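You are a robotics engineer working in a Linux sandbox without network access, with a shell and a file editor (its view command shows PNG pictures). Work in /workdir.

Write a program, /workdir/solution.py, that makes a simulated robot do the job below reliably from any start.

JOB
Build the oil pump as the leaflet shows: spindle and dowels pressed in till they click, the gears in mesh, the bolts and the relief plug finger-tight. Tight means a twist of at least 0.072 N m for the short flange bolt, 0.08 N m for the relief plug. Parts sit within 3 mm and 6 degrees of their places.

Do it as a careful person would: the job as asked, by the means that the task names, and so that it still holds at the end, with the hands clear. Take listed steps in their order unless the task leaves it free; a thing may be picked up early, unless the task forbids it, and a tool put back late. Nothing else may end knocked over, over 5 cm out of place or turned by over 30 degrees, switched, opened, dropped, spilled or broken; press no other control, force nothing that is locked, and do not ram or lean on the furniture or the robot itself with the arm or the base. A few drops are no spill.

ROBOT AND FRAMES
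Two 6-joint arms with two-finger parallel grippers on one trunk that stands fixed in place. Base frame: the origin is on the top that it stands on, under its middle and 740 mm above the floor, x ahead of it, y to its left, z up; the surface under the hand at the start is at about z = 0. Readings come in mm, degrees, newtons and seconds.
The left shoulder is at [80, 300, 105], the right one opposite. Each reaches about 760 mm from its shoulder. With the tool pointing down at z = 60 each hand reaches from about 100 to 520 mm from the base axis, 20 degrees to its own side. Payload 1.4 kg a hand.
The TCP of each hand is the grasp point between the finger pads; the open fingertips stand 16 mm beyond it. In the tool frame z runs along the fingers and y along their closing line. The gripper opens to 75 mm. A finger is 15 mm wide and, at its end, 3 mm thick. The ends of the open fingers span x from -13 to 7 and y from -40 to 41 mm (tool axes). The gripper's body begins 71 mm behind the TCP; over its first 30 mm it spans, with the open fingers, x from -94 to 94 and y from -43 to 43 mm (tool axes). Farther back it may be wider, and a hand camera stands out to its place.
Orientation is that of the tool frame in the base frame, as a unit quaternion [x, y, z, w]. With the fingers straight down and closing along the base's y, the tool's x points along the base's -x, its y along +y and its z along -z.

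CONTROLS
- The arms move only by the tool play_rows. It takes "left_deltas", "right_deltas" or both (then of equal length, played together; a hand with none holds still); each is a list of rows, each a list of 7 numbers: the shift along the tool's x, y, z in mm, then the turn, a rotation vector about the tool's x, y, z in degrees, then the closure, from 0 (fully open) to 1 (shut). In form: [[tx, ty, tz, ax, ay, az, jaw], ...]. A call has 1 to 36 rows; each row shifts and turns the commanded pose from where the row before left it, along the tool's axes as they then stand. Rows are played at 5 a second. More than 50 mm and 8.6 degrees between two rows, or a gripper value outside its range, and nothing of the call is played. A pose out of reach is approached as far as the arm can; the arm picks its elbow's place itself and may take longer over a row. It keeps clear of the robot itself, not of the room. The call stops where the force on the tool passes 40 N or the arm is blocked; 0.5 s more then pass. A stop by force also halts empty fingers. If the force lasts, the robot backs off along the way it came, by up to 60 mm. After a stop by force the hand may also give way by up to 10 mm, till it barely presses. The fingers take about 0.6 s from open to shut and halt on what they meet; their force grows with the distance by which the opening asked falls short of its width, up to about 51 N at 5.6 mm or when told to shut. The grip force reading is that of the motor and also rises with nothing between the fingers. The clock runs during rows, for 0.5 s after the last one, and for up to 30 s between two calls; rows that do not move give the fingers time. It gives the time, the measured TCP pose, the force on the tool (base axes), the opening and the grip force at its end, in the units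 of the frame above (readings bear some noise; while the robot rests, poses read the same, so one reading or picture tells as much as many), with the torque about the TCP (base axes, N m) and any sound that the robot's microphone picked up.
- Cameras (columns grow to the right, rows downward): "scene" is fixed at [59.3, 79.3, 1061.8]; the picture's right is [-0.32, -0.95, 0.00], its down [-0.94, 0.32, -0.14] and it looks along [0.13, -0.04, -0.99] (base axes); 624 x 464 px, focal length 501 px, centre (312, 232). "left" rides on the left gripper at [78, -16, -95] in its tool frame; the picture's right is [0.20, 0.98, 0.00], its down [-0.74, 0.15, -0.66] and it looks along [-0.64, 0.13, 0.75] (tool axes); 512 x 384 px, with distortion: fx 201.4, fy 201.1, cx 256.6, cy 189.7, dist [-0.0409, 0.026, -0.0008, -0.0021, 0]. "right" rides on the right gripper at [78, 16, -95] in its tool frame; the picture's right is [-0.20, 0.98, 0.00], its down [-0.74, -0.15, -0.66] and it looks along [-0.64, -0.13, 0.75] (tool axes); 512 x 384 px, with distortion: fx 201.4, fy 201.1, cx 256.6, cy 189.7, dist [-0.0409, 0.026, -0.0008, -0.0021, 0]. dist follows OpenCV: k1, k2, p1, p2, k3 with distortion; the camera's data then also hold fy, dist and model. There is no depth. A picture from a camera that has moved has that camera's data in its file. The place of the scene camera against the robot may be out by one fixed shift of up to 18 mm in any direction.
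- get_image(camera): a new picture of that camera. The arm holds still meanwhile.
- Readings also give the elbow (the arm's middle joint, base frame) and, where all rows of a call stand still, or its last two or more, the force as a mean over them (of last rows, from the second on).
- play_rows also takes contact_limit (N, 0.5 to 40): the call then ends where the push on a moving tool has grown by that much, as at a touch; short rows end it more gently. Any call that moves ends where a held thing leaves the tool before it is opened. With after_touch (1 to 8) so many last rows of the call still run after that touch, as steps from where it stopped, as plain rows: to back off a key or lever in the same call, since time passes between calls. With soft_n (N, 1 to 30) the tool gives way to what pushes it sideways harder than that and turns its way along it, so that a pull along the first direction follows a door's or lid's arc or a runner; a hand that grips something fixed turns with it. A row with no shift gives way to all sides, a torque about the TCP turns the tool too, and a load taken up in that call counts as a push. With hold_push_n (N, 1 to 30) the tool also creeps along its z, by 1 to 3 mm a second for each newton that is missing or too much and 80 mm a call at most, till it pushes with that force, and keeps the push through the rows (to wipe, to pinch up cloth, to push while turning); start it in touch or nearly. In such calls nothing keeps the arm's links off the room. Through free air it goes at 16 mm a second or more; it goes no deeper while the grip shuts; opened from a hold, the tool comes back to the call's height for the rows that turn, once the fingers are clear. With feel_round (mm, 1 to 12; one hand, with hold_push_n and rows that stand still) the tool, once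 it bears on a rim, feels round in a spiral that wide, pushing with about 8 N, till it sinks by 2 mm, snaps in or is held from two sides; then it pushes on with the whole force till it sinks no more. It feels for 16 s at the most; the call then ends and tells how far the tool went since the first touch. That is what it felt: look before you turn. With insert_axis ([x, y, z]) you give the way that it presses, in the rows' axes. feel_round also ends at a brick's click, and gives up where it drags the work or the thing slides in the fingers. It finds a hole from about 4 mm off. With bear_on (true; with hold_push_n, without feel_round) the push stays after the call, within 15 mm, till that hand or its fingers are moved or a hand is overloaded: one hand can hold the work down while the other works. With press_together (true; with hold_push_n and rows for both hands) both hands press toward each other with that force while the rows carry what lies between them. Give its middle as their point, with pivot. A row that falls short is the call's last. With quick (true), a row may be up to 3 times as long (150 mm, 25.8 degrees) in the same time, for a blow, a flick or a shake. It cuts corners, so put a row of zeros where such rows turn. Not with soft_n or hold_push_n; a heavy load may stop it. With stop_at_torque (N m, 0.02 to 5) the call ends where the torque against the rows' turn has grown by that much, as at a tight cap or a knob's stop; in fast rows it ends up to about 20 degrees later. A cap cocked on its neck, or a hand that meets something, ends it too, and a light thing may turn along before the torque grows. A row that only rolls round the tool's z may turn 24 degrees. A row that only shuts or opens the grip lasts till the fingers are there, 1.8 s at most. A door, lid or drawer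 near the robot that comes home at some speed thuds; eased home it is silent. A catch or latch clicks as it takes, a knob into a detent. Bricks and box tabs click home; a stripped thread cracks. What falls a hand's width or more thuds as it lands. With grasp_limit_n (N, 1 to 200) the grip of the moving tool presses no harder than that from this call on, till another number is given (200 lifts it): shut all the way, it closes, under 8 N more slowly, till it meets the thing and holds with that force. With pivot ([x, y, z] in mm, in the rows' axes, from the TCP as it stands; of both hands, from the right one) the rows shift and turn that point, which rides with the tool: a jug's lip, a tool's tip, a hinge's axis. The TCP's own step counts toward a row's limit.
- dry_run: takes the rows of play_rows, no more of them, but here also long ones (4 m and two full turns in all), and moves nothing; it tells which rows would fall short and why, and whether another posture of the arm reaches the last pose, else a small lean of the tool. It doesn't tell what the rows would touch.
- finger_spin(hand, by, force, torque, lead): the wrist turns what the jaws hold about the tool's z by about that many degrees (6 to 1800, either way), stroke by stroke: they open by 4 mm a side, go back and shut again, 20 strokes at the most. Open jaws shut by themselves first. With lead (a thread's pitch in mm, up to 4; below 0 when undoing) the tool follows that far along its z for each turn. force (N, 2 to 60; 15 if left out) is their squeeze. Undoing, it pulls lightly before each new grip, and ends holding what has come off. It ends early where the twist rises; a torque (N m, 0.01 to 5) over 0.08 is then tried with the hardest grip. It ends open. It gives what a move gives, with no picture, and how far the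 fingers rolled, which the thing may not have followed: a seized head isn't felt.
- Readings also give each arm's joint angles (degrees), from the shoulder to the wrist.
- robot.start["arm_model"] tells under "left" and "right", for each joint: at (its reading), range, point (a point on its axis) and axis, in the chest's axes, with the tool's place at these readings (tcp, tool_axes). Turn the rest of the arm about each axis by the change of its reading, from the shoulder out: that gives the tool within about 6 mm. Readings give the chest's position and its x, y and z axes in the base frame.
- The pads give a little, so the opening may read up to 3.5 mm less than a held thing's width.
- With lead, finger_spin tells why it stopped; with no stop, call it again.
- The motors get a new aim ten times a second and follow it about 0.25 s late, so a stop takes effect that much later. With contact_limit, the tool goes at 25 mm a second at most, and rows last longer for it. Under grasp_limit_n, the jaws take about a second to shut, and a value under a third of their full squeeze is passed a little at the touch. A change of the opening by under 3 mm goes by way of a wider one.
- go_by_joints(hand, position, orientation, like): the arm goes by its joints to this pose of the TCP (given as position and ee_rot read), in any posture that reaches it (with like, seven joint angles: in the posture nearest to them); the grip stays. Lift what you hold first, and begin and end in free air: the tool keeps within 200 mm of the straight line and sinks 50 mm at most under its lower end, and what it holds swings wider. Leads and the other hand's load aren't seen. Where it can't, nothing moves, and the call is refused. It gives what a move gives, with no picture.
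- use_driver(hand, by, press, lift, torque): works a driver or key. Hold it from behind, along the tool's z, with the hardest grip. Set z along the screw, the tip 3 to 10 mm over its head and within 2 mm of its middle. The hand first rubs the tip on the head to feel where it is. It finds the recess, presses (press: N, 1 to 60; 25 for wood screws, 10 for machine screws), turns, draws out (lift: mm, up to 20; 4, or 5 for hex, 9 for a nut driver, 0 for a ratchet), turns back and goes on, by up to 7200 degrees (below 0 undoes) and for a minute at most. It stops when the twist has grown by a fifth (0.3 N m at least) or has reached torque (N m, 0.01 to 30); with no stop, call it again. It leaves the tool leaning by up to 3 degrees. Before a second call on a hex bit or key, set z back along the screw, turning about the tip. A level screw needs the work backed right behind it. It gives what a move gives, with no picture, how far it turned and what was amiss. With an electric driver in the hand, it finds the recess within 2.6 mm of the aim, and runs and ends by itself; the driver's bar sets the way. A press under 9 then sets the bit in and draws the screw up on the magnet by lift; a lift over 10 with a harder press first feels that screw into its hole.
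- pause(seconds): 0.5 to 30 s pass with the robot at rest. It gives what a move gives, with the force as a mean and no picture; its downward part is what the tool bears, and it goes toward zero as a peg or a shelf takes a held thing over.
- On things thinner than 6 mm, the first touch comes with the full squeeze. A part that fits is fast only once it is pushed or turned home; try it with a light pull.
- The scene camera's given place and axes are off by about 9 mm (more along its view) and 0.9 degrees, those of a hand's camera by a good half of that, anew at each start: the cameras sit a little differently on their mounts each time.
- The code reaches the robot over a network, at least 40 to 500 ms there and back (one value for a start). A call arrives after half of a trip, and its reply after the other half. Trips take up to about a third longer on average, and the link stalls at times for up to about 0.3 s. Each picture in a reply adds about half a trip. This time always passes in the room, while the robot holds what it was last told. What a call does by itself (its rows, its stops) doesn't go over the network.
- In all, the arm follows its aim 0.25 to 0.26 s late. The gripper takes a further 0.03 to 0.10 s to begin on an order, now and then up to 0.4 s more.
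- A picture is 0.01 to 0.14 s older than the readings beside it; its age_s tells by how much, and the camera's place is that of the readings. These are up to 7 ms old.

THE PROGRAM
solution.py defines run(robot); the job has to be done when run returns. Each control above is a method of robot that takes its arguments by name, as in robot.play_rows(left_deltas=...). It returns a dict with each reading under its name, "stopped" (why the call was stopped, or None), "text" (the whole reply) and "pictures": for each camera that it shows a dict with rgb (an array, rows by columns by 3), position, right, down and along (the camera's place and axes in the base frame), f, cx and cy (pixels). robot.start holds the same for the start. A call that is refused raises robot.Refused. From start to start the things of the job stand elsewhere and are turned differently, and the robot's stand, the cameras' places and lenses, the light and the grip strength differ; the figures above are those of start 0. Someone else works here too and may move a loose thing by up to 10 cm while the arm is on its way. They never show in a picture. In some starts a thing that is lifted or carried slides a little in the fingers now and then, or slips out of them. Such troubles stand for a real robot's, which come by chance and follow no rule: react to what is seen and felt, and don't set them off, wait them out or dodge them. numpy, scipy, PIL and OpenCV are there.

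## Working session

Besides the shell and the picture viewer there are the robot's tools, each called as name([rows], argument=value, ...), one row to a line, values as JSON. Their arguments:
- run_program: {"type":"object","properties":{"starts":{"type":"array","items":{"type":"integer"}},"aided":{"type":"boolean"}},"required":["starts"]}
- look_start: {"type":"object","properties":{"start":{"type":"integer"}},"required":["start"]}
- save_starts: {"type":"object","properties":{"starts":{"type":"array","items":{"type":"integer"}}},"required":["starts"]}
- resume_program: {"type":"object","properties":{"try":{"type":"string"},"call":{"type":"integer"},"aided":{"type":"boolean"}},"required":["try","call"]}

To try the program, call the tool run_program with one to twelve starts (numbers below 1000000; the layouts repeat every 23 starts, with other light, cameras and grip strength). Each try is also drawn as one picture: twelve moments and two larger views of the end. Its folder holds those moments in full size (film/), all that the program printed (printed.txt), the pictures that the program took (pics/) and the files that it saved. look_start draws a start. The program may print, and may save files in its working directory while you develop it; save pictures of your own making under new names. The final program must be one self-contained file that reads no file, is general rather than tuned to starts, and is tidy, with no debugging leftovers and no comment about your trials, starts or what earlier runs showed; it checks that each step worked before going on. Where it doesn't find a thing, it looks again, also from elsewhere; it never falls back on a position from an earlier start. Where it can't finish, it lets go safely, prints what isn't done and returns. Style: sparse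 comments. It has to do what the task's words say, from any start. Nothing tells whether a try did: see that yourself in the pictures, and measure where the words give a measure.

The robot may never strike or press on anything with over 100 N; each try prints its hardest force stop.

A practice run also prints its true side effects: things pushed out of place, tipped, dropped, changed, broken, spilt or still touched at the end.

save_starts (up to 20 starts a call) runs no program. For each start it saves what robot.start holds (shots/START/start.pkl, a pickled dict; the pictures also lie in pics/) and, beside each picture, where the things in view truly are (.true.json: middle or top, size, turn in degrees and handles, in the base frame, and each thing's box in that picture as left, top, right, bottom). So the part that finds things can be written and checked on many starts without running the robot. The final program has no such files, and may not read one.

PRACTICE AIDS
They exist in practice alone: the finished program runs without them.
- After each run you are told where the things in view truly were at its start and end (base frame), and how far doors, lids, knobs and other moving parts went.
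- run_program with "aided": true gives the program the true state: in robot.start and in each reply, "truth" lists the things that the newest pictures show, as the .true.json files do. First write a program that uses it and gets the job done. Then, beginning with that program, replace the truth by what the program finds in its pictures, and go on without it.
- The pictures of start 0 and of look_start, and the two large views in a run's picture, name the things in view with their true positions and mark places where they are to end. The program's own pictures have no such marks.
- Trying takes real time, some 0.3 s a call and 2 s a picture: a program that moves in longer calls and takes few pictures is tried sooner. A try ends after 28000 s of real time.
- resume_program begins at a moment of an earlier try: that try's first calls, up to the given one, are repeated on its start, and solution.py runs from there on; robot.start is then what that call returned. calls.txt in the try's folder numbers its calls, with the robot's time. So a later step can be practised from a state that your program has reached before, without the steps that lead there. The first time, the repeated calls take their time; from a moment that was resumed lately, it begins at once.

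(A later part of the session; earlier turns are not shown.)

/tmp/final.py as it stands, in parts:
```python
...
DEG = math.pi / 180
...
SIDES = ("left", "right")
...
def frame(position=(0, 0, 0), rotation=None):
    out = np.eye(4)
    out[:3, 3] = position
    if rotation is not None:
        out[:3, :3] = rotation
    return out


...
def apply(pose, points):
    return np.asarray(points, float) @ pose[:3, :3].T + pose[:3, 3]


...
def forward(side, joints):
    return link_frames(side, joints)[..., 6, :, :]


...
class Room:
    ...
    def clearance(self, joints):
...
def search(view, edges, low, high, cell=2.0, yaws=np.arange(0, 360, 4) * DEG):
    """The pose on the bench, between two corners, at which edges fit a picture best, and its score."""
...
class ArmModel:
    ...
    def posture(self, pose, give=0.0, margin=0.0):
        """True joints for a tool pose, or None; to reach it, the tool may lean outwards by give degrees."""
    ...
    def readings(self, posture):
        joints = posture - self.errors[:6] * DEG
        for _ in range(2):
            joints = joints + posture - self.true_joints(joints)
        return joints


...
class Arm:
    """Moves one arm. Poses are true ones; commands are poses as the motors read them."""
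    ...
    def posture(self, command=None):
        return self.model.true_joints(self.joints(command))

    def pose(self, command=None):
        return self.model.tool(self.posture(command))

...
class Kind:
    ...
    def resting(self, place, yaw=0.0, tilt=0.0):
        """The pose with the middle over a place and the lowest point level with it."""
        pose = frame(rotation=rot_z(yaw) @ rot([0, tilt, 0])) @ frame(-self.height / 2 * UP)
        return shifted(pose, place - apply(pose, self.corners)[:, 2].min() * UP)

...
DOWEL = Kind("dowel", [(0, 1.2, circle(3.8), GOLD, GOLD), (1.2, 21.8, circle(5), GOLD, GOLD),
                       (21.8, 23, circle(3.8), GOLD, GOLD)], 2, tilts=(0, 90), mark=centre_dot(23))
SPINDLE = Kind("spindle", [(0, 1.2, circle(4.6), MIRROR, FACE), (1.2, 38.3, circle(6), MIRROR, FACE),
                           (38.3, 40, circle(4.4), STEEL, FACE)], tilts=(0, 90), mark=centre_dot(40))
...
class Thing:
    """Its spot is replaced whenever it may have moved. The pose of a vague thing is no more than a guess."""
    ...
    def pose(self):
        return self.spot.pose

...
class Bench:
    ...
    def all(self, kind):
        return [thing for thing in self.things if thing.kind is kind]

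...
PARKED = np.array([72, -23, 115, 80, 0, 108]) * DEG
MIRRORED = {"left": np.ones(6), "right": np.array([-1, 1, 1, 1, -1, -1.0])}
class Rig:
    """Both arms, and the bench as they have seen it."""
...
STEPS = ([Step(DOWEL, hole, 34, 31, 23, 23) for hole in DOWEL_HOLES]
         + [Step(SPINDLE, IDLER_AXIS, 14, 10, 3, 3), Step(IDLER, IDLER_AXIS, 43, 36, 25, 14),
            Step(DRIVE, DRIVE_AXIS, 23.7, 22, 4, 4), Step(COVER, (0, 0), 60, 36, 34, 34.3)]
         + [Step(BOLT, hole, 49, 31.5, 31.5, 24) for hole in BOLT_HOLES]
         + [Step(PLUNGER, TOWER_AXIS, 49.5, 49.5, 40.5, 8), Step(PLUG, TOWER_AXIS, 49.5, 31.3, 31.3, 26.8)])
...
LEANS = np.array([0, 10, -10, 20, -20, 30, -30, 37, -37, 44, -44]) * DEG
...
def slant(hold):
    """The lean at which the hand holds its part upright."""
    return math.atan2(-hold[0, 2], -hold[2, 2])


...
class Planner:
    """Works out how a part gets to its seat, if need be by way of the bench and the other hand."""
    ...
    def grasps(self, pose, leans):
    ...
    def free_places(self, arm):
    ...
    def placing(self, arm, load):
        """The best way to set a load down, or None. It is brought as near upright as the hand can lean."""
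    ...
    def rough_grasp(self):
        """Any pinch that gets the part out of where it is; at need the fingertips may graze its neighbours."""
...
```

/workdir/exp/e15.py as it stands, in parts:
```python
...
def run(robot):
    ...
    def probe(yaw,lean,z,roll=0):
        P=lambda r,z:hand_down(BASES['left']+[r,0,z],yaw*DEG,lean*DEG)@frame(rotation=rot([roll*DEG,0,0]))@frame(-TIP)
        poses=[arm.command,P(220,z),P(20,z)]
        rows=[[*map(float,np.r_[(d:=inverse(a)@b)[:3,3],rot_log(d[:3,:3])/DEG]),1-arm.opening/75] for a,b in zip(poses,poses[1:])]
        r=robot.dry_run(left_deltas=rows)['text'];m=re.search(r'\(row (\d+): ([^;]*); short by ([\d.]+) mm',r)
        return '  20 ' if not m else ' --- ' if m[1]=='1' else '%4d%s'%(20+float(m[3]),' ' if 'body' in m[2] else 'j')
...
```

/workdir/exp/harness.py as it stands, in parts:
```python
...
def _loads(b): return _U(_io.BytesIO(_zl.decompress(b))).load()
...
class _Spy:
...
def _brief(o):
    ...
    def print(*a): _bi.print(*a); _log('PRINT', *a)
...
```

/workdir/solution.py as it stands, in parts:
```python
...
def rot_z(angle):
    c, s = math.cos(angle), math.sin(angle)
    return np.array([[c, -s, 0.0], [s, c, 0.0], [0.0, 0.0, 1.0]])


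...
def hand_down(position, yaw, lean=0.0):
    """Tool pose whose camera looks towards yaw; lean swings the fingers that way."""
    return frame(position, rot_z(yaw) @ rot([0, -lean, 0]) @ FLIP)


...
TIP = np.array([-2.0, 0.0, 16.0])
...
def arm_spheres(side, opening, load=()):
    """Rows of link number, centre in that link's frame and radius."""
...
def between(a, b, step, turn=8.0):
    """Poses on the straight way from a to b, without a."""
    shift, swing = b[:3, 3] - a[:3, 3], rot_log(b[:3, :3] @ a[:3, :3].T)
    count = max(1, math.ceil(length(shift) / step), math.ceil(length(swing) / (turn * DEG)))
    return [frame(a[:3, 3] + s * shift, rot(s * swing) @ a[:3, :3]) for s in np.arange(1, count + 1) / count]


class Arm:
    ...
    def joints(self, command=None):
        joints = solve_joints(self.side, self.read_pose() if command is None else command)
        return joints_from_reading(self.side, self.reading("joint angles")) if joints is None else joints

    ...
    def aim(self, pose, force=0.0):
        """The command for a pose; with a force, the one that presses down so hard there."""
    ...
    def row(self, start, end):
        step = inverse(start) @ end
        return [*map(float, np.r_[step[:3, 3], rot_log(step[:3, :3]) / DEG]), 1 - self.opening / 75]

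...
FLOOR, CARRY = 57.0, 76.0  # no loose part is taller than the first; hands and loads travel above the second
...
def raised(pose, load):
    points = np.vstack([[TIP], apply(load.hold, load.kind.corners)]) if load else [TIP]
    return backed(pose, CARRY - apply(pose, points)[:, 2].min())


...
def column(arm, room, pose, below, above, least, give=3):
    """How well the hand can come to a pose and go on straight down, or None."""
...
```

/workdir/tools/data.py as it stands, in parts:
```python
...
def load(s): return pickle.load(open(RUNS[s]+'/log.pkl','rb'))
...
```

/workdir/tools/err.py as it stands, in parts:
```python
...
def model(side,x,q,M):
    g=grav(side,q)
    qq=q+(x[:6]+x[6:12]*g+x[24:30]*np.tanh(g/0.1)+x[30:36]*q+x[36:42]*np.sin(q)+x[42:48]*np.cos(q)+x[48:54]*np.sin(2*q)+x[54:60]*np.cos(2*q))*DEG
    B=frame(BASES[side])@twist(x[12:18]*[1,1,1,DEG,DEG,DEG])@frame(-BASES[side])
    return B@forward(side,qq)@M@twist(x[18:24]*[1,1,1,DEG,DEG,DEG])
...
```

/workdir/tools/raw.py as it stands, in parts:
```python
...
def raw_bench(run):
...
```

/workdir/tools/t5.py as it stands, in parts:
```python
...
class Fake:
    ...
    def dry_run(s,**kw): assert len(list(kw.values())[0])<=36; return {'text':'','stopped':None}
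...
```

View /workdir/v/a.png

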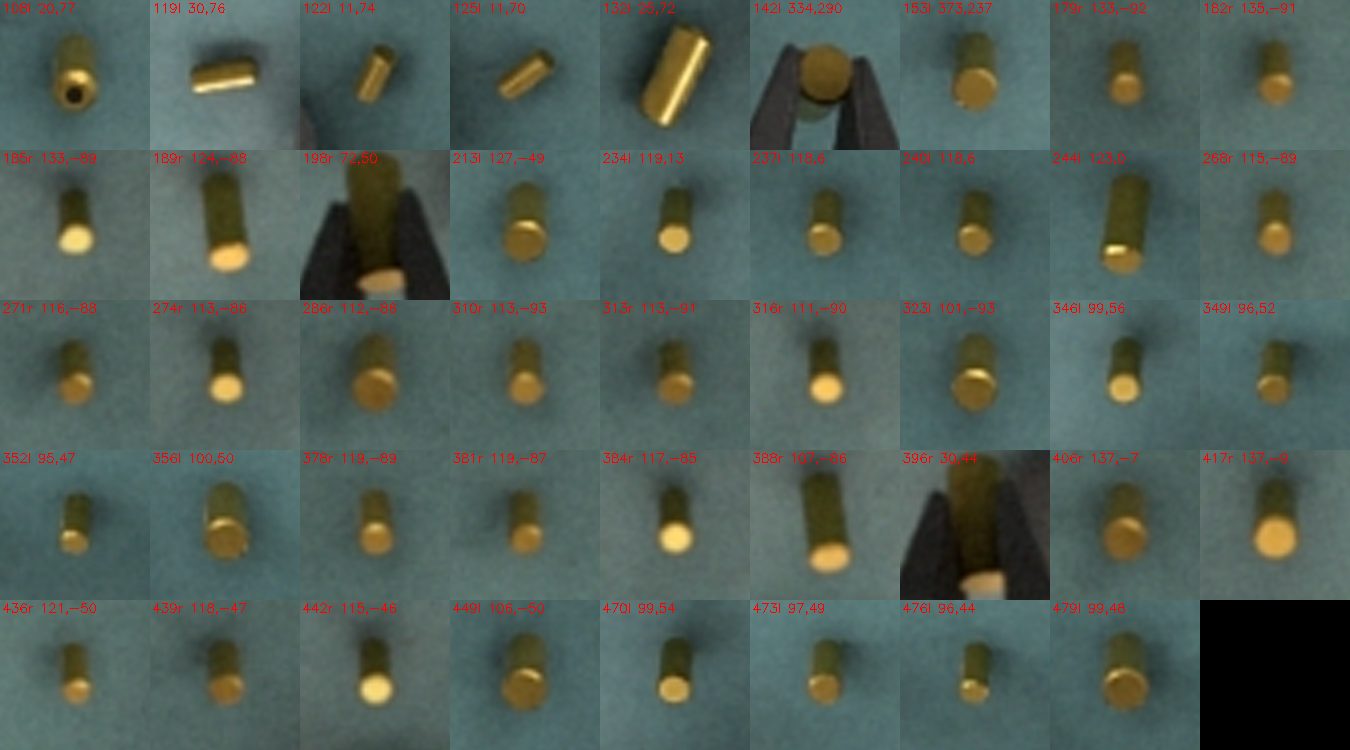

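```bash
cd /workdir/tools; sed -n 140,150p ../exp/harness.py; cat ds.py | head -30; sed -n 60,140p ../src/a_kin.py; sed -n 1,75p ../src/e_calib.py; sed -n 150,160p ../src/g_parts.py; while pgrep -f raw_bench >/dev/null; do sleep 2; done; ls /tmp/rb_033*
```

```text
    try: _run(spy)
    except Exception: _log('CRASH', _tb.format_exc()); _bi.print('CRASH', _tb.format_exc()[-300:])
# dataset access: index(run) -> list of dict(n, off, side, pose, truth, load); fetch(run,n) -> (J,v,arm); gauge(run) truth->my world
exec(open('/workdir/tools/rp.py').read())
import re
TN={'oil pump body':BODY,'pump cover':COVER,'idler gear':IDLER,'drive gear':DRIVE,'relief plunger':PLUNGER,'idler spindle':SPINDLE,'dowel':DOWEL,'short flange bolt':BOLT,'relief plug':PLUG,'short bolt holder':BOLT_RACK,'pump parts holder':PARTS_RACK}
@functools.cache
def index(run):
    p=f'/tmp/ix_{run}.pkl'
    if not os.path.exists(p):
        f=open(f'/workdir/runs/{run}/looks.pkl','rb');out={}
        while True:
            off=f.tell()
            try: d=pickle.load(f)
            except EOFError: break
            q=d['picture'];out[d['n']]=dict(off=off,side=d['side'],truth=d['truth'] or [],pose=frame(q['position'],np.column_stack([q['right'],q['down'],q['along']])))
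        pickle.dump(out,open(p,'wb'))
    return pickle.load(open(p,'rb'))
def fetch(run,n):
    f=open(f'/workdir/runs/{run}/looks.pkl','rb');f.seek(index(run)[n]['off']);J,v,a=restore(pickle.load(f));v.n=n;v.truth=index(run)[n]['truth'];return J,v,a
@functools.cache
def gauge(run):
    st=glob.glob(f'/workdir/runs/{run}/state_0_*')[0];B=_loads(open(st,'rb').read()).bench;n0=int(st.split('_')[-1])
    T={(t['name'],*t['centre']):t for n,d in index(run).items() if n<n0 for t in d['truth'] if t['name'] in TN};A=[];Q=[]
    for t in T.values():
        for th in B.all(TN[t['name']]):
            q=apply(th.pose,[19.5,0,0])[:2] if th.kind is BODY else th.middle()[:2]
            if length(q-t['centre'][:2])<28: A.append(t['centre'][:2]);Q.append(q)
    A,Q=np.array(A),np.array(Q);a,b=A-A.mean(0),Q-Q.mean(0);th=np.arctan2((a[:,0]*b[:,1]-a[:,1]*b[:,0]).sum(),(a*b).sum())
    return frame([*Q.mean(0),0],rot_z(th))@frame([*-A.mean(0),0])
def crop(v,P,mm=45,size=150,items=(),text=''):
    c=v.project(P);h=max(8,mm*v.focal[0]/apply(inverse(v.pose),P)[2]);z=size/2/h
    return vector / (np.linalg.norm(vector, axis=-1, keepdims=True) + 1e-12)


def length(vector):
    return np.linalg.norm(vector, axis=-1)


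def wrap(angle, period=2 * math.pi):
    return (angle + period / 2) % period - period / 2


def heading(pose):
    return math.atan2(pose[1, 0], pose[0, 0])


def hand_down(position, yaw, lean=0.0):
    """Tool pose whose camera looks towards yaw; lean swings the fingers that way."""
    return frame(position, rot_z(yaw) @ rot([0, -lean, 0]) @ FLIP)


# -------------------------------------------------------------- kinematics

BASES = {"left": np.array([60.0, 300.0, 0.0]), "right": np.array([60.0, -300.0, 0.0])}
LINKS = np.array([[0, 0, 105], [20, 0, 0], [0, 0, 264], [-60, 0, 245], [0, 0, 74], [0, 0, 0.0]])
JOINT_AXES = np.array([[0, 0, 1], [0, 1, 0], [0, 1, 0], [0, 1, 0], [-1, 0, 0], [0, 0, -1.0]])
WRIST_TO_TCP = np.array([44.0, 0.0, 166.3])
TIP = np.array([-2.0, 0.0, 16.0])
JOINT_LOW = np.array([-148, -88, 27, -88, -88, -118]) * DEG
JOINT_HIGH = np.array([148, 118, 175, 88, 88, 118]) * DEG


def joints_from_reading(side, angles):
    sign = 1 if side == "left" else -1
    a = np.array(angles, float)
    return np.array([-sign * a[0], a[1], a[3], a[4], sign * (a[5] - 90), sign * a[6]]) * DEG


def link_frames(side, joints):
    """Frames of the six links and of the tool, for one posture or a stack of them."""
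    joints = np.asarray(joints, float)
    pose = np.broadcast_to(frame(BASES[side]), joints.shape[:-1] + (4, 4))
    frames = []
    for k, axis in enumerate(JOINT_AXES):
        main = int(np.argmax(abs(axis)))
        i, j = (main + 1) % 3, (main + 2) % 3
        angle = joints[..., k] * axis[main]
        step = np.broadcast_to(frame(LINKS[k]), pose.shape).copy()
        step[..., i, i] = step[..., j, j] = np.cos(angle)
        step[..., j, i] = np.sin(angle)
        step[..., i, j] = -np.sin(angle)
        pose = pose @ step
        frames.append(pose)
    return np.stack(frames + [pose @ frame(WRIST_TO_TCP)], axis=-3)


def forward(side, joints):
    return link_frames(side, joints)[..., 6, :, :]


def solve_joints(side, pose):
    """The elbow-up posture for a tool pose, or None beyond the arm's length."""
    wrist = apply(pose, -WRIST_TO_TCP) - BASES[side]
    yaw = math.atan2(wrist[1], wrist[0])
    r = rot_z(-yaw) @ pose[:3, :3] @ FLIP
    pitch = math.atan2(r[0, 2], r[2, 2])
    roll = -math.asin(max(-1.0, min(1.0, r[1, 2])))
    spin = math.atan2(r[1, 0], r[1, 1])
    out = math.hypot(wrist[0], wrist[1]) + 74 * math.sin(pitch) - 20
    up = wrist[2] + 74 * math.cos(pitch) - 105
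    upper, fore = 264.0, math.hypot(60, 245)
    cosine = (out * out + up * up - upper * upper - fore * fore) / (2 * upper * fore)
    if abs(cosine) >= 1:
        return None
    bend = math.acos(cosine)
    shoulder = math.atan2(out, up) - math.atan2(fore * math.sin(bend), upper + fore * cosine)
    elbow = bend + math.atan2(60, 245)
    return np.array([yaw, shoulder, elbow, math.pi + pitch - shoulder - elbow, roll, spin])


def joint_margin(joints):
    return float(min(((joints - JOINT_LOW) / [1, 1, 2, 1, 1, 1]).min(), (JOINT_HIGH - joints).min()))


# -------------------------------------------------------- self-calibration

LINK_MASSES = np.array([0, 1.4, 1.0, 0.45, 0.4, 0.75])
LINK_CENTRES = np.array([[0, 0, 0], [0, 0, 130], [-55, 0, 120], [-55, 0, 55], [0, 0, 0], [0, 0, 70.0]])

# Usual value and spread of each error of an arm: joint zeros, sag, play and two harmonics
# (degrees), then the shift and turn of the base and of the camera.
ERROR_MEAN, ERROR_SPREAD = np.array([
    [[0, 0, 0, -0.5, 0, 0], [0.8, 0.8, 1.0, 2.5, 2.0, 2.0]],
    [[0, 0.04, 0.05, 0.28, 0.25, 0], [0, 0.03, 0.06, 0.15, 0.3, 0]],
    [[0, 0, 0, 0.2, 0.15, 0], [0, 0, 0, 0.07, 0.12, 0]],
    [[0, 0, 0, 0, 0, 0], [0.3, 0.2, 0.2, 0.25, 0.25, 0.12]],
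    [[0, 0, 0, 0, 0, 0], [0.3, 0.2, 0.2, 0.25, 0.3, 0.1]],
    [[0, 0, 0, 0, -0.7 * DEG, 0], [12, 8, 6, 0.5 * DEG, 0.5 * DEG, 0]],
    [[0, 0, 0, 0, 0, 0], [0.3, 0.3, 0.4, 0.12 * DEG, 0.1 * DEG, 0.15 * DEG]],
]).transpose(1, 0, 2).reshape(2, -1)


def joint_screws(frames):
    """For each joint, the move in the base frame that one radian of it gives."""
    axes = np.einsum("kij,kj->ki", frames[:6, :3, :3], JOINT_AXES)
    return np.hstack([np.cross(frames[:6, :3, 3], axes), axes]).T


def joint_error_terms(side, joints):
    frames = link_frames(side, joints)
    centres = np.einsum("kij,kj->ki", frames[:6, :3, :3], LINK_CENTRES) + frames[:6, :3, 3]
    weights = -9.81e-3 * LINK_MASSES[:, None] * UP
    loads = np.cumsum(np.hstack([weights, np.cross(centres, weights)])[::-1], 0)[::-1]
    torque = (loads * joint_screws(frames).T).sum(1)
    terms = np.ones(6), torque, np.tanh(torque / 0.1), np.sin(joints), np.cos(joints)
    return np.hstack([np.diag(term) for term in terms]) * DEG


class ArmModel:
    """Where an arm truly is, given what its motors read."""

    def __init__(self, side):
        self.side, self.errors, self.mount = side, ERROR_MEAN.copy(), nominal_mount(side)

    def base(self):
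        return frame(BASES[self.side]) @ twist(self.errors[30:36]) @ frame(-BASES[self.side])

    def true_joints(self, joints, terms=None):
        return joints + (joint_error_terms(self.side, joints) if terms is None else terms) @ self.errors[:30]

    def tool(self, posture):
        return self.base() @ forward(self.side, posture)

    def centres(self, posture, spheres):
        return apply(self.base(), sphere_centres(self.side, posture, spheres))

    def camera(self, joints, terms=None):
        """The camera's pose, and how each error moves it."""
        terms = joint_error_terms(self.side, joints) if terms is None else terms
        frames = self.base() @ link_frames(self.side, self.true_joints(joints, terms))
        pose = frames[6] @ self.mount @ twist(self.errors[36:])
        return pose, np.hstack([joint_screws(frames) @ terms, carried(frame(BASES[self.side])), carried(pose)])

    def margin(self, posture):
        """Degrees left to the joints' ends, which hold both for the true angles and for the read ones."""
        return min(joint_margin(posture), joint_margin(posture - self.errors[:6] * DEG)) / DEG

    def posture(self, pose, give=0.0, margin=0.0):
        """True joints for a tool pose, or None; to reach it, the tool may lean outwards by give degrees."""
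        pose = inverse(self.base()) @ pose
        tip = apply(pose, TIP)
        axis = unit(np.cross(tip - BASES[self.side], UP))
        for tilt in (0, 0.5, 1, 1.5, 2, 2.5, 3, 4, 6, 9, 12, 16, 20, 25, 30):
            if tilt <= give:
                posture = solve_joints(self.side, frame(tip, rot(tilt * DEG * axis)) @ frame(-tip) @ pose)
                if posture is not None and self.margin(posture) > margin:
                    return posture
RACKS = BOLT_RACK, PARTS_RACK
LARGE = BODY, COVER, *RACKS

POLE = Kind("pole", [(0, 50, circle(51)), (50, 115, circle(47)), (115, 250, circle(29)), (250, 700, circle(29))],
            top=[ring(0, 0, 0, 48.5, SOLID, 3)])
PLATE = Kind("base plate", [(0, 3, oblong(38, 102))], top=[rounded_rim(36, 100, 2, 6, SOLID)])
PLINTH = Kind("room over a base plate", [(0, 55, oblong(34, 103))])


def evidence(cues):
    """For each material, from -1 to 1, how much more a pixel looks like it than like the mat."""
/tmp/rb_033_start124.pkl
/tmp/rb_033_start126.pkl
/tmp/rb_033_start130.pkl
/tmp/rb_033_start132.pkl
```

```bash
cd /workdir/tools; cat > off.py <<'E'
exec(open('/workdir/tools/raw.py').read())
import time
def mkrig(B):
    rig=Rig.__new__(Rig);rig.readings={};rig.snaps=0;rig.last_view={};rig.random=np.random.default_rng(0);rig.bench=B
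    for s in SIDES:
        p=forward(s,PARKED*MIRRORED[s]);rig.readings.update({s+'_position':p[:3,3],s+'_ee_rot':Rotation.from_matrix(p[:3,:3]).as_quat(),s+'_gripper_width':30})
    rig.arms=[Arm(rig,s) for s in SIDES]
    for a in rig.arms: a.model=B.models[a.side]
    return rig
E
cat > o132.py <<'E'
exec(open('off.py').read())
B=raw_bench('033_start132');rig=mkrig(B)
for s in SIDES: print(s,B.models[s].errors[:6],B.models[s].errors[30:33])
for t in B.all(DOWEL): B.things.remove(t)
B.fitted.append((DOWEL,frame((-44.5,0,23))))
for P in [(370,240),(130,-90),(120,0)]:
    th=Thing(DOWEL,DOWEL.resting(np.array([*P,0.]),0,math.pi));B.things.append(th);pl=Planner(rig,STEPS[1],th);t=time.time()
    gs=list(pl.grasps(th.pose,LEANS));print(P,[(g.arm.side[0],round(slant(g.load.hold)/DEG),round(g.cost)) for g in gs])
    for g in sorted(gs,key=lambda e:e.cost+2*abs(slant(e.load.hold))/DEG)[:6]:
        p=pl.placing(g.arm,g.load);print('   ',g.arm.side,round(slant(g.load.hold)/DEG),p and (round(p.moves,2),_brief(p.pose@g.load.hold)))
    print(time.time()-t);B.things.remove(th)
pl=Planner(rig,STEPS[1])
for a in rig.arms: print([tuple(p[:2].astype(int).tolist()) for p in pl.free_places(a)])
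E
cat > o124.py <<'E'
exec(open('off.py').read())
B=raw_bench('033_start124');rig=mkrig(B)
for s in SIDES: print(s,B.models[s].errors[:6],B.models[s].errors[30:33])
print([_brief(t) for t in B.things+B.fixtures],dict(B.hints))
th=B.all(SPINDLE)[0];pl=Planner(rig,STEPS[2],th)
for g in pl.grasps(th.pose,LEANS): print(g.arm.side,round(g.cost),_brief(g.pose),round(slant(g.load.hold)/DEG),g.arm.model.posture(g.pose)/DEG)
for k in range(12):
    t=time.time();g=pl.rough_grasp();q=g.arm.model.posture(g.pose);print('R',g.arm.side,round(g.cost),_brief(g.pose),q/DEG,round(pl.wide[g.arm].clearance(q),1),round(time.time()-t));g.arm.barred.append(g.pose)
E
(python o124.py > /tmp/o124.txt 2>&1 &); python o132.py; sleep 1; while pgrep -f o124.py >/dev/null; do sleep 1; done; cat /tmp/o124.txt
```

```text
left [ 0.26  0.14 -0.11  0.79  0.47  0.97] [ 5.35 -0.28 -1.86]
right [-0.01  0.01 -0.22 -1.65  0.72  3.52] [-5.35  0.28  0.07]
(370, 240) [('l', -180, 2), ('l', -170, 12), ('l', 170, 12), ('l', -160, 22), ('l', 160, 22), ('l', -150, 33), ('l', 150, 32), ('l', -143, 40), ('r', -143, 44), ('l', 143, 39), ('l', -136, 47), ('r', -136, 49), ('l', 136, 46)]
    left 136 None
    left -136 None
    right -136 None
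    left 143 None
    left -143 None
    right -143 None
4.179877996444702
(130, -90) [('l', -180, 0), ('r', -180, 0), ('l', -170, 10), ('r', -170, 11), ('l', 170, 14), ('r', 170, 13), ('l', -160, 21), ('r', -160, 21), ('l', 160, 24), ('r', 160, 23), ('l', -150, 31), ('r', -150, 32), ('l', 150, 37), ('r', 150, 34), ('l', -143, 38), ('r', -143, 39), ('l', -136, 46), ('r', -136, 46)]
    left -136 None
    right -136 None
    left -143 None
    right -143 None
    left -150 (np.float64(3.03), '<130.0 0.0 23.0 y-150.0 t0.0>')
    right -150 (np.float64(3.0), '<110.0 -60.0 23.0 y180.0 t0.0>')
3.846212387084961
(120, 0) [('l', -180, 3), ('r', 180, 3), ('l', -170, 10), ('r', -170, 10), ('l', 170, 13), ('r', 170, 13), ('l', -160, 21), ('r', -160, 21), ('l', 160, 24), ('r', 160, 24), ('l', -150, 31), ('r', -150, 31), ('l', 150, 34), ('r', 150, 34), ('l', -143, 38), ('r', -143, 39), ('l', 143, 41), ('l', -136, 46), ('r', -136, 46), ('l', 136, 48)]
    left -136 None
    right -136 None
    left 136 None
    left -143 None
    right -143 None
    left 143 None
5.3039281368255615
[(150, 60), (130, -20), (130, -80), (110, 100), (270, 0), (190, 0), (170, -120), (170, 120), (110, -140), (190, -60), (250, -60), (230, 40), (330, 40), (390, 60), (350, 100), (370, 240), (290, -100), (450, 60), (250, 320), (350, 180), (410, 280), (330, 300), (450, 120), (250, 220)]
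[(130, -80), (150, 80), (170, 0), (110, 40), (110, -20), (170, -120), (110, 120), (250, 0), (170, 140), (310, 20), (190, -60), (210, 40), (250, -60), (350, 60), (230, -200), (290, -120), (350, -140), (410, -80), (290, -220), (390, -180), (450, -180), (450, -120), (430, -20), (350, -220)]
left [ 0.84  0.41  0.17  3.6  -2.6   1.53] [ 0.49 -1.07 -3.08]
right [-0.84 -0.14  0.49  3.39  0.97  1.22] [-0.49  1.07 -2.61]
['pump body<194.2 119.2 0.0 y0.2 t0.0>', 'cover<345.5 -14.4 0.0 y85.8 t0.0>', 'bolt holder<245.3 -92.8 0.0 y-90.1 t0.0>', 'parts holder<251.0 377.3 0.0 y-90.0 t0.0>', 'drive gear<91.3 164.4 0.0 y20.2 t0.0>', 'idler gear<346.4 223.1 0.0 y25.2 t0.0>', 'bolt<54.6 -115.3 0.0 y-23.6 t0.0>', 'relief plug<426.6 39.9 0.0 y44.0 t0.0>', 'bolt<173.6 20.5 0.0 y12.3 t0.0>', 'bolt<145.2 -188.1 0.0 y23.9 t0.0>', 'plunger<418.1 214.8 0.0 y13.2 t0.0>', 'bolt<400.0 160.1 0.0 y16.1 t0.0>', 'dowel<357.0 146.9 0.0 y19.5 t0.0>', 'dowel<175.7 199.3 0.0 y1.0 t0.0>', 'spindle<104.5 373.5 0.0 y18.4 t0.0>', 'pole<-17.5 -2.5 0.0 y0.0 t0.0>', 'base plate<42.5 297.5 0.0 y0.0 t0.0>', 'base plate<40.0 -302.5 0.0 y0.0 t0.0>'] {}
R left 33 <104.6 371.5 33.0 y-86.6 t0.0> [ 69.01 -32.03 148.08  64.54   0.85  24.43] 0.7 0
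R left 35 <106.7 373.6 30.0 y-176.6 t15.0> [ 30.87 -16.01 144.99  65.4    7.15 -26.56] 2.8 0
R left 42 <105.7 379.6 28.9 y-101.6 t30.0> [ 70.15   6.21 134.52  69.55  -3.38   7.62] 1.5 1
R left 42 <110.1 370.7 28.9 y153.4 t30.0> [  6.44  -5.93 146.32  66.46  15.69 -29.43] -0.5 1
R left 42 <110.6 372.2 28.9 y168.4 t30.0> [ 16.13  -1.55 142.62  67.05  13.48 -24.43] 4.3 1
R left 47 <104.3 375.7 36.0 y-86.6 t15.0> [ 75.53 -13.84 141.68  66.94  -3.68  17.55] -1.1 2
R left 57 <109.9 372.4 30.0 y168.4 t15.0> [ 22.7  -18.78 146.72  65.58   8.54 -33.31] -0.2 5
R left 57 <104.6 371.5 45.0 y-86.6 t0.0> [ 68.93 -32.66 145.58  67.67   0.85  24.51] 1.8 5
R left 58 <106.7 373.6 18.0 y-176.6 t15.0> [ 30.89 -14.47 146.98  61.86   7.15 -26.59] 2.6 6
R left 58 <106.6 373.0 18.0 y168.4 t15.0> [ 23.45 -18.05 149.26  62.19   8.71 -34.05] -0.5 5
R left 59 <106.7 373.6 42.0 y-176.6 t15.0> [ 30.85 -17.32 142.89  68.8    7.14 -26.54] 2.9 6
R left 60 <104.1 379.7 37.9 y-86.6 t30.0> [ 79.04   3.24 135.01  71.35  -6.32  12.99] 0.6 6
```

```bash
cd /workdir; ls runs/025*; tail -32 runs/025_start*/solution.py | cut -c1-220 | head -50; head -c 1500 runs/025_start*/out.txt 2>/dev/null; grep -h DRY runs/028_start78/out.txt | cut -c1-200 | head -5; grep -A12 "STEP 2 " runs/028_start78/out.txt | cut -c1-200; grep THINGS runs/028_start78/out.txt | grep -o "spindle<[^>]*>"
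```

```text
calls.txt
dry.pkl
film
film.png
pics
printed.txt
solution.py
                self.rig.park(arm)


def run(robot):
    job = Job(robot)
    try:
        job.build()
    except Trouble as trouble:
        print(f"Stopped: {trouble}")
    job.finish()
    left = [step.kind.name for step in STEPS[job.done:]]
    print("Not fitted: " + ", ".join(left) if left else "The pump is built.")

import pickle
def run(robot):
    rig = Rig(robot); arm = rig.arms[0]; rng = np.random.default_rng(1); out = []
    while len(out) < 420:
        r, a = rng.uniform(45, 170), rng.uniform(-110, 110) * DEG
        yaw, lean = rng.uniform(0, 6.283), rng.choice([0, 0, 15, -15, 30, -30]) * DEG
        place = BASES['left'] + r * rot_z(a)[:, 0]
        if len(out) >= 340: place = rng.uniform(60, 190) * rot_z(rng.uniform(-20, 100) * DEG)[:, 0]
        poses = [hand_down(place + z * UP, yaw, lean) @ frame(-TIP) for z in np.arange(121, 0, -4)]
        qs = [solve_joints('left', p) for p in poses]
        if any(q is None or joint_margin(q) < 0 for q in qs): continue
        arm.opening = float(rng.choice([75, 32]))
        gaps = rig.room(arm, arm.opening).clearance(np.array(qs))
        if gaps[0] < 6 or gaps.min() > 22: continue
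        q0 = arm.joints()
        stops = [arm.command] + list(forward('left', np.linspace(q0, qs[0], 6)[1:-1])) + poses
        rep = robot.dry_run(left_deltas=[arm.row(a, b) for a, b in zip(stops, stops[1:])])
        out.append((np.array(qs), arm.opening, rep['text']))
    pickle.dump(out, open('dry.pkl', 'wb'))
  122 DRY left hand would fall short: row 16, 17 (row 16: the arm would meet the robot's body; short by 7.0 mm and 0.0 degrees; no clear posture reaches the last pose from here)
  123 DRY left hand would fall short: row 16, 17 (row 16: the arm would meet the robot's body; short by 7.0 mm and 0.0 degrees; no clear posture reaches the last pose from here)
  124 DRY left hand would fall short: row 16, 17 (row 16: the arm would meet the robot's body; short by 7.0 mm and 0.0 degrees; no clear posture reaches the last pose from here)
  125 DRY left hand would fall short: row 16, 17 (row 16: the arm would meet the robot's body; short by 7.0 mm and 0.0 degrees; no clear posture reaches the last pose from here)
  126 DRY left hand would fall short: row 17, 18 (row 17: the arm would meet the robot's body; short by 8.0 mm and 0.0 degrees; no clear posture reaches the last pose from here)
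=== STEP 2 spindle call 120
  121 199s L6 tip 237.6 119.0 75.4 y-180 miss -1.0 0.4 -0.6 F 0 0 -1 M-0.02 w17.4/0 
> fit spindle
> pick_up spindle
 . choose_grasp spindle [spindle<105.6 372.2 0.0 y2.8 t0.0>] -> [48.09 spindle<105.6 372.2 0.0 y2.8 t0.0> left <105.5 373.0 45.1 y-87.2 t10.0> 32 hold(-7.0 0.0 44.6 s-10.0 y-90.0)] (0.6s)
  122 DRY left hand would fall short: row 16, 17 (row 16: the arm would meet the robot's body; short by 7.0 mm and 0.0 degrees; no clear posture reaches the last pose from here)
  123 DRY left hand would fall short: row 16, 17 (row 16: the arm would meet the robot's body; short by 7.0 mm and 0.0 degrees; no clear posture reaches the last pose from here)
  124 DRY left hand would fall short: row 16, 17 (row 16: the arm would meet the robot's body; short by 7.0 mm and 0.0 degrees; no clear posture reaches the last pose from here)
  125 DRY left hand would fall short: row 16, 17 (row 16: the arm would meet the robot's body; short by 7.0 mm and 0.0 degrees; no clear posture reaches the last pose from here)
! pick_up spindle DETOUR the left hand has to come another way
! fit spindle DETOUR the left hand has to come another way
> fit spindle
> pick_up spindle
spindle<105.6 372.2 0.0 y2.8 t0.0>
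```

```bash
cd /workdir; cp /tmp/rb_033_start*.pkl exp/; grep -A60 "STEP 2 " runs/028_start78/out.txt | grep choose_grasp | cut -c1-220; cat > exp/e34.py <<'E'

def run(robot):
    B=_loads(open('/workdir/exp/rb_033_start124.pkl','rb').read())
    rig=Rig(robot);rig.bench=B
    for a in rig.arms: a.model=B.models[a.side]
    arm=rig.arms[0];th=B.all(SPINDLE)[0];rng=np.random.default_rng(1);out=[]
    room=rig.room(arm,24,th)
    while len(out)<260:
        yaw,lean,along,h,op=rng.choice(np.arange(0,360,15))*DEG,rng.choice([0,15,-15,30,-30,44,-44])*DEG,rng.choice([-6,-3,0,3,5]),rng.choice([12,20,29,35]),rng.choice([18,24,32])
        tool=hand_down(th.pose[:3,3]+rot_z(yaw)@(along,0,h),yaw,lean)@frame(-TIP)
        room.spheres=arm_spheres('left',op);room.spheres[room.spheres[:,4]<4,4]-=3
        r=column(arm,room,tool,0,CARRY,-6,give=9)
        if not r: continue
        arm.opening=float(op);q=arm.model.posture(r.pose)
        stops=[arm.aim(s) for s in between(raised(r.pose,None),r.pose,30)]
        way=[arm.command]+list(forward('left',np.linspace(arm.joints(),arm.joints(stops[0]),5)[1:-1]))+stops
        res=[]
        for w in (way,way[:-1]+[forward('left',q)]):
            res.append(robot.dry_run(left_deltas=[arm.row(a,b) for a,b in zip(w,w[1:])])['text'])
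        out.append((yaw/DEG,lean/DEG,along,h,op,q,arm.joints(stops[-1]),room.clearance(q),res))
    _pk.dump(out,open('dry.pkl','wb'))
E
cat src/*.py exp/harness.py exp/e34.py > solution.py
```

```text
 . choose_grasp spindle [spindle<105.6 372.2 0.0 y2.8 t0.0>] -> [48.09 spindle<105.6 372.2 0.0 y2.8 t0.0> left <105.5 373.0 45.1 y-87.2 t10.0> 32 hold(-7.0 0.0 44.6 s-10.0 y-90.0)] (0.6s)
 . choose_grasp spindle [spindle<105.6 372.2 0.0 y2.8 t0.0>] -> [68.29 spindle<105.6 372.2 0.0 y2.8 t0.0> left <105.4 375.8 44.7 y-87.2 t20.0> 32 hold(-11.9 0.0 43.3 s-20.0 y-90.0)] (0.4s)
 . choose_grasp spindle [spindle<105.6 372.2 0.0 y2.8 t0.0>] -> [27.28 spindle<105.6 372.2 0.0 y2.8 t0.0> left <105.7 370.2 30.0 y-87.2 t0.0> 24.00 PINCH(-2.0 0.0 30.0 s0.0 y-90.0)] (1.0s)
 . choose_grasp spindle [spindle<105.6 372.2 0.0 y2.8 t0.0>] -> [34.60 spindle<105.6 372.2 0.0 y2.8 t0.0> left <107.8 372.3 30.0 y-177.2 t15.0> 23.82 PINCH(-5.6 -0.0 29.5 s-15.0 y-180.0)] (1.2s)
 . choose_grasp spindle [spindle<105.6 372.2 0.0 y2.8 t0.0>] -> [42.24 spindle<105.6 372.2 0.0 y2.8 t0.0> left <106.9 378.3 28.9 y-102.2 t30.0> 23.95 PINCH(-9.0 0.0 28.1 s-30.0 y-103.1)] (1.8s)
 . choose_grasp spindle [spindle<105.6 372.2 0.0 y2.8 t0.0>] -> [42.24 spindle<105.6 372.2 0.0 y2.8 t0.0> left <111.7 370.9 28.9 y167.8 t30.0> 23.95 PINCH(-9.0 0.0 28.1 s-30.0 y162.8)] (2.3s)
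 . choose_grasp spindle [spindle<105.6 372.2 0.0 y2.8 t0.0>] -> [42.28 spindle<105.6 372.2 0.0 y2.8 t0.0> left <111.1 369.3 28.9 y152.8 t30.0> 24.00 PINCH(-9.0 0.0 28.1 s-30.0 y146.3)] (1.9s)
```

resume_program(try="033_start124", call=1)

```text
start 124: the program ran to its end; ended at 88 s after 520 calls; force stops 0; side effects: none; picture: runs/034_start124/film.png
truly, at the start (base frame, mm): oil pump body middle [233.0, 122.0, 25.0], turned 0.0 degrees; idler gear middle [366.0, 226.0, 10.0], turned 46.0 degrees; drive gear middle [111.0, 167.0, 28.0], turned 0.0 degrees; pump cover middle [365.0, -11.0, 8.0], turned 86.0 degrees; relief plunger middle [437.0, 218.0, 9.0], turned 126.0 degrees; idler spindle middle [123.0, 375.0, 20.0], turned -154.0 degrees; dowel middle [376.0, 149.0, 12.0], turned -98.0 degrees; dowel middle [195.0, 200.0, 12.0], turned -103.0 degrees; short flange bolt middle [192.0, 23.0, 18.0], turned 26.0 degrees; short flange bolt middle [164.0, -186.0, 18.0], turned 118.0 degrees; short flange bolt middle [419.0, 162.0, 18.0], turned -102.0 degrees; short flange bolt middle [74.0, -113.0, 18.0], turned -81.0 degrees; relief plug middle [446.0, 43.0, 18.0], turned -78.0 degrees; pump parts holder middle [270.0, 380.0, 7.0], turned -90.0 degrees; short bolt holder middle [265.0, -90.0, 11.0], turned -90.0 degrees; leaflet middle [625.0, 85.0, 133.0], turned -80.0 degrees
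truly, at the end (base frame, mm): oil pump body middle [233.0, 122.0, 25.0], turned 0.0 degrees; idler gear middle [366.0, 226.0, 10.0], turned 46.0 degrees; drive gear middle [111.0, 167.0, 28.0], turned 0.0 degrees; pump cover middle [365.0, -11.0, 8.0], turned 86.0 degrees; relief plunger middle [437.0, 218.0, 9.0], turned 126.0 degrees; idler spindle middle [123.0, 375.0, 20.0], turned -154.0 degrees; dowel middle [376.0, 149.0, 12.0], turned -98.0 degrees; dowel middle [195.0, 200.0, 12.0], turned -103.0 degrees; short flange bolt middle [192.0, 23.0, 18.0], turned 26.0 degrees; short flange bolt middle [164.0, -186.0, 18.0], turned 118.0 degrees; short flange bolt middle [419.0, 162.0, 18.0], turned -102.0 degrees; short flange bolt middle [74.0, -113.0, 18.0], turned -81.0 degrees; relief plug middle [446.0, 43.0, 18.0], turned -78.0 degrees; pump parts holder middle [270.0, 380.0, 7.0], turned -90.0 degrees; short bolt holder middle [265.0, -90.0, 11.0], turned -90.0 degrees; leaflet middle [625.0, 85.0, 133.0], turned -80.0 degrees
```

```bash
cd /workdir/tools; cat > a34.py <<'E'
exec(open('off.py').read())
D=pickle.load(open('../runs/034_start124/dry.pkl','rb'))
def sh(t):
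    m=re.search(r'short by ([\d.]+) mm',t);return (float(m[1]) if 'would meet' in t else 0)
print(collections.Counter((sh(d[-1][0])>0,sh(d[-1][1])>0) for d in D))
print(collections.Counter(re.sub(r'[\d., ]+',' ',t)[:90] for d in D for t in d[-1]))
for d in sorted(D,key=lambda d:d[:4]):
    if sh(d[-1][0])==0: print('y%d l%d a%d h%d o%d'%d[:5],'clr %.1f'%d[7],'true',sh(d[-1][1]),apply(forward('left',d[6]),TIP).round())
E
python a34.py | cut -c1-260
```

```text
Counter({(True, True): 186, (False, True): 51, (False, False): 23})
Counter({"left hand would fall short: row (row : the arm would meet the robot's body; short by mm an": 423, 'every row is in reach': 97})
y0 l-44 a-6 h20 o18 clr 2.0 true 0 [110. 388.  14.]
y0 l-44 a-6 h35 o18 clr 2.1 true 0 [110. 388.  29.]
y0 l-44 a-6 h35 o18 clr 2.1 true 0 [110. 388.  29.]
y0 l-44 a-3 h12 o32 clr 1.8 true 5.0 [113. 388.   6.]
y0 l-44 a0 h20 o32 clr 3.3 true 0 [116. 388.  14.]
y0 l-44 a3 h12 o32 clr 0.3 true 0 [119. 387.   6.]
y0 l-44 a3 h20 o18 clr 4.0 true 0 [119. 387.  14.]
y0 l-44 a3 h20 o32 clr 4.0 true 0 [119. 387.  14.]
y0 l-44 a3 h20 o18 clr 4.0 true 0 [119. 387.  14.]
y0 l-44 a3 h35 o32 clr 3.1 true 0 [119. 387.  29.]
y0 l-44 a5 h12 o24 clr 0.2 true 0 [121. 387.   6.]
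y0 l-29 a0 h35 o18 clr 3.7 true 0 [118. 389.  32.]
y0 l-14 a0 h20 o24 clr 3.4 true 26.0 [118. 391.  20.]
y0 l-14 a3 h29 o24 clr 4.6 true 21.0 [121. 391.  29.]
y0 l-14 a3 h35 o32 clr 4.4 true 19.0 [121. 391.  35.]
y0 l-14 a5 h29 o24 clr 4.4 true 16.0 [123. 391.  29.]
y14 l-44 a-6 h12 o24 clr 0.4 true 0 [107. 388.   6.]
y14 l-44 a-6 h29 o32 clr 1.2 true 0 [107. 388.  23.]
y14 l-44 a0 h29 o24 clr 2.3 true 0 [113. 389.  23.]
y14 l-44 a3 h12 o32 clr 0.2 true 0 [116. 390.   5.]
y14 l-44 a3 h12 o24 clr 0.2 true 0 [116. 390.   5.]
y14 l-44 a3 h35 o32 clr 2.4 true 0 [116. 390.  28.]
y14 l-44 a5 h20 o32 clr 4.5 true 0 [118. 390.  13.]
y14 l-29 a3 h29 o32 clr 0.0 true 6.0 [117. 391.  25.]
y14 l-29 a3 h35 o32 clr 1.3 true 4.0 [117. 391.  31.]
y14 l-29 a3 h35 o24 clr 1.3 true 4.0 [117. 391.  31.]
y29 l-44 a-6 h20 o32 clr 2.2 true 5.0 [104. 387.  13.]
y29 l-44 a-6 h20 o24 clr 2.2 true 5.0 [104. 387.  13.]
y29 l-44 a-6 h20 o24 clr 2.2 true 5.0 [104. 387.  13.]
y29 l-44 a-6 h29 o18 clr 0.8 true 7.0 [104. 387.  22.]
y29 l-44 a-3 h12 o18 clr 0.2 true 0 [107. 388.   5.]
y29 l-44 a0 h12 o18 clr 0.2 true 0 [110. 390.   5.]
y29 l-44 a0 h20 o32 clr 3.5 true 0 [110. 390.  13.]
y29 l-44 a0 h29 o24 clr 2.3 true 0 [110. 390.  22.]
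y29 l-29 a0 h29 o18 clr -2.2 true 6.0 [111. 392.  25.]
y29 l-29 a5 h20 o32 clr -2.0 true 5.0 [116. 394.  15.]
y45 l-44 a-6 h29 o24 clr 1.8 true 17.0 [102. 386.  21.]
y45 l-44 a0 h20 o18 clr 4.5 true 9.0 [106. 390.  12.]
y45 l-44 a0 h29 o24 clr 3.5 true 12.0 [106. 390.  21.]
y45 l-44 a3 h12 o32 clr 0.2 true 0 [109. 392.   4.]
y45 l-44 a3 h29 o32 clr 4.4 true 8.0 [109. 392.  21.]
y45 l-29 a-3 h35 o24 clr -1.2 true 16.0 [106. 390.  30.]
y45 l-29 a0 h29 o18 clr -1.5 true 14.0 [108. 392.  24.]
y45 l-29 a3 h29 o32 clr -0.4 true 11.0 [110. 394.  24.]
y45 l-29 a3 h35 o18 clr 0.7 true 10.0 [110. 394.  30.]
y59 l-44 a-3 h12 o24 clr 6.0 true 19.0 [102. 387.   4.]
y59 l-44 a-3 h12 o32 clr 4.0 true 19.0 [102. 387.   4.]
y59 l-44 a0 h12 o32 clr 3.2 true 16.0 [103. 389.   4.]
y59 l-44 a3 h12 o32 clr 2.5 true 10.0 [105. 392.   4.]
y59 l-44 a3 h20 o18 clr 7.4 true 18.0 [105. 392.  12.]
y59 l-44 a5 h29 o32 clr 7.1 true 16.0 [106. 393.  21.]
y59 l-29 a3 h29 o18 clr 2.2 true 22.0 [107. 394.  23.]
y75 l-29 a5 h12 o18 clr 4.7 true 29.0 [104. 396.   6.]
y75 l-29 a5 h12 o18 clr 4.7 true 29.0 [104. 396.   6.]
y75 l-29 a5 h12 o24 clr 4.7 true 29.0 [104. 396.   6.]
y330 l-44 a-3 h12 o32 clr 0.2 true 18.0 [119. 384.   7.]
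y330 l-44 a0 h20 o18 clr 4.3 true 19.0 [121. 382.  15.]
y330 l-44 a3 h20 o24 clr 4.2 true 14.0 [124. 381.  15.]
y330 l-44 a5 h12 o24 clr 0.2 true 15.0 [125. 380.   7.]
y330 l-44 a5 h20 o32 clr 4.1 true 10.0 [126. 380.  15.]
y330 l-44 a5 h29 o32 clr 3.5 true 15.0 [126. 380.  24.]
y345 l-44 a-6 h12 o24 clr 0.4 true 15.0 [113. 387.   7.]
y345 l-44 a-6 h12 o18 clr 0.5 true 15.0 [113. 387.   7.]
y345 l-44 a-6 h12 o18 clr 0.5 true 15.0 [113. 387.   7.]
y345 l-44 a-6 h20 o32 clr 2.9 true 15.0 [113. 387.  15.]
y345 l-44 a0 h20 o24 clr 3.4 true 6.0 [119. 385.  15.]
y345 l-44 a0 h35 o24 clr 4.5 true 7.0 [119. 385.  30.]
y345 l-44 a0 h35 o32 clr 4.5 true 7.0 [119. 385.  30.]
y345 l-44 a3 h12 o32 clr 0.2 true 8.0 [122. 384.   7.]
y345 l-29 a-3 h20 o32 clr 2.5 true 21.0 [117. 388.  18.]
y345 l-29 a3 h12 o32 clr 5.0 true 14.0 [123. 386.  10.]
y345 l-29 a3 h20 o24 clr 5.5 true 11.0 [123. 386.  18.]
y345 l-29 a3 h29 o24 clr 6.2 true 17.0 [123. 386.  27.]
y345 l-29 a5 h12 o24 clr 5.0 true 12.0 [125. 385.  10.]
```

```bash
cd /workdir
grep -h "heard" runs/0{26,27,28,29,31}_*/out.txt | grep -o "heard[^']*" | sort | uniq -c | sort -rn | head; grep -h "heard.*snap" runs/0{24,26,27,28,29,31}_*/out.txt | grep -v "## None" | cut -c1-250 | head -5; for d in runs/0{27,28,29,31}_*; do grep -c "heard.*snap" $d/out.txt; done | sort | uniq -c; grep -n "^def search" -A48 src/c_view.py; grep -n "^def fit_edges" -A12 src/c_view.py
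```

```text
    145 heard: snap
      5 heard: thud
     12 1
      2 2
     34 3
215:def search(view, edges, low, high, cell=2.0, yaws=np.arange(0, 360, 4) * DEG):
216-    """The pose on the bench, between two corners, at which edges fit a picture best, and its score."""
217-    edges = edges[::1 + len(edges.points) // 110]
218-    rim = int(length(edges.points[:, :2]).max() / cell) + 1
219-    grid = ground_grid(np.subtract(low, rim * cell), np.add(high, rim * cell), cell)
220-    rows, columns = np.subtract(grid.shape[:2], 2 * rim)
221-
222-    @functools.cache
223-    def level(height):
224-        pixels = view.project(grid + height * UP).astype(np.float32)
225-        return pixels, np.gradient(pixels, axis=(0, 1)), view.sees(pixels)
226-
227-    @functools.cache
228-    def agreement(height, kind, eighth):
229-        pixels, (per_x, per_y), seen = level(height)
230-        out = 1.25 * (math.cos(eighth * math.pi / 4) * per_x + math.sin(eighth * math.pi / 4) * per_y)
231-        contrast = edge_contrast(sample(view.cues, pixels - out), sample(view.cues, pixels + out), kind)
232-        return np.where(seen, np.clip(contrast, -0.5, 1), 0.15).astype(np.float32)
233-
234-    best = (None, -1.0)
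235-    for yaw in yaws:
236-        turned = edges.moved(frame(rotation=rot_z(yaw)))
237-        eighths = np.rint(np.arctan2(turned.normals[:, 1], turned.normals[:, 0]) * 4 / math.pi) % 8
238-        cells = np.rint(turned.points[:, :2] / cell).astype(int) + rim
239-        total = np.zeros((rows, columns), np.float32)
240-        for (i, j), height, kind, eighth in zip(cells, 3 * np.rint(turned.points[:, 2] / 3), edges.kinds, eighths):
241-            total += agreement(height, kind, eighth)[i:i + rows, j:j + columns]
242-        i, j = np.unravel_index(total.argmax(), total.shape)
243-        if total[i, j] / len(cells) > best[1]:
244-            best = frame(grid[i + rim, j + rim], rot_z(yaw)), total[i, j] / len(cells)
245-    return best
151:def fit_edges(looks, spread, reaches=(5, 3, 2, 1.5), start=None):
152-    """Moves a thing so that its edges meet those in the pictures.
153-
154-    Each look is a view, the thing's expected pose in that camera's frame and its edges.
155-    Gives the move, its information matrix and the share of the edges that was found."""
156-    move = np.zeros(6) if start is None else np.array(start, float)
157-    prior = np.linalg.inv(spread) if np.ndim(spread) == 2 else np.diag(1 / np.square(spread))
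158-    information, found = np.zeros((6, 6)), 0.0
159-    for reach in reaches:
160-        slopes, offsets, trusts = [], [], []
161-        for view, pose, edges in looks:
162-            pose = pose @ twist(move)
163-            pixels, normals = edges.in_picture(view, pose)
```

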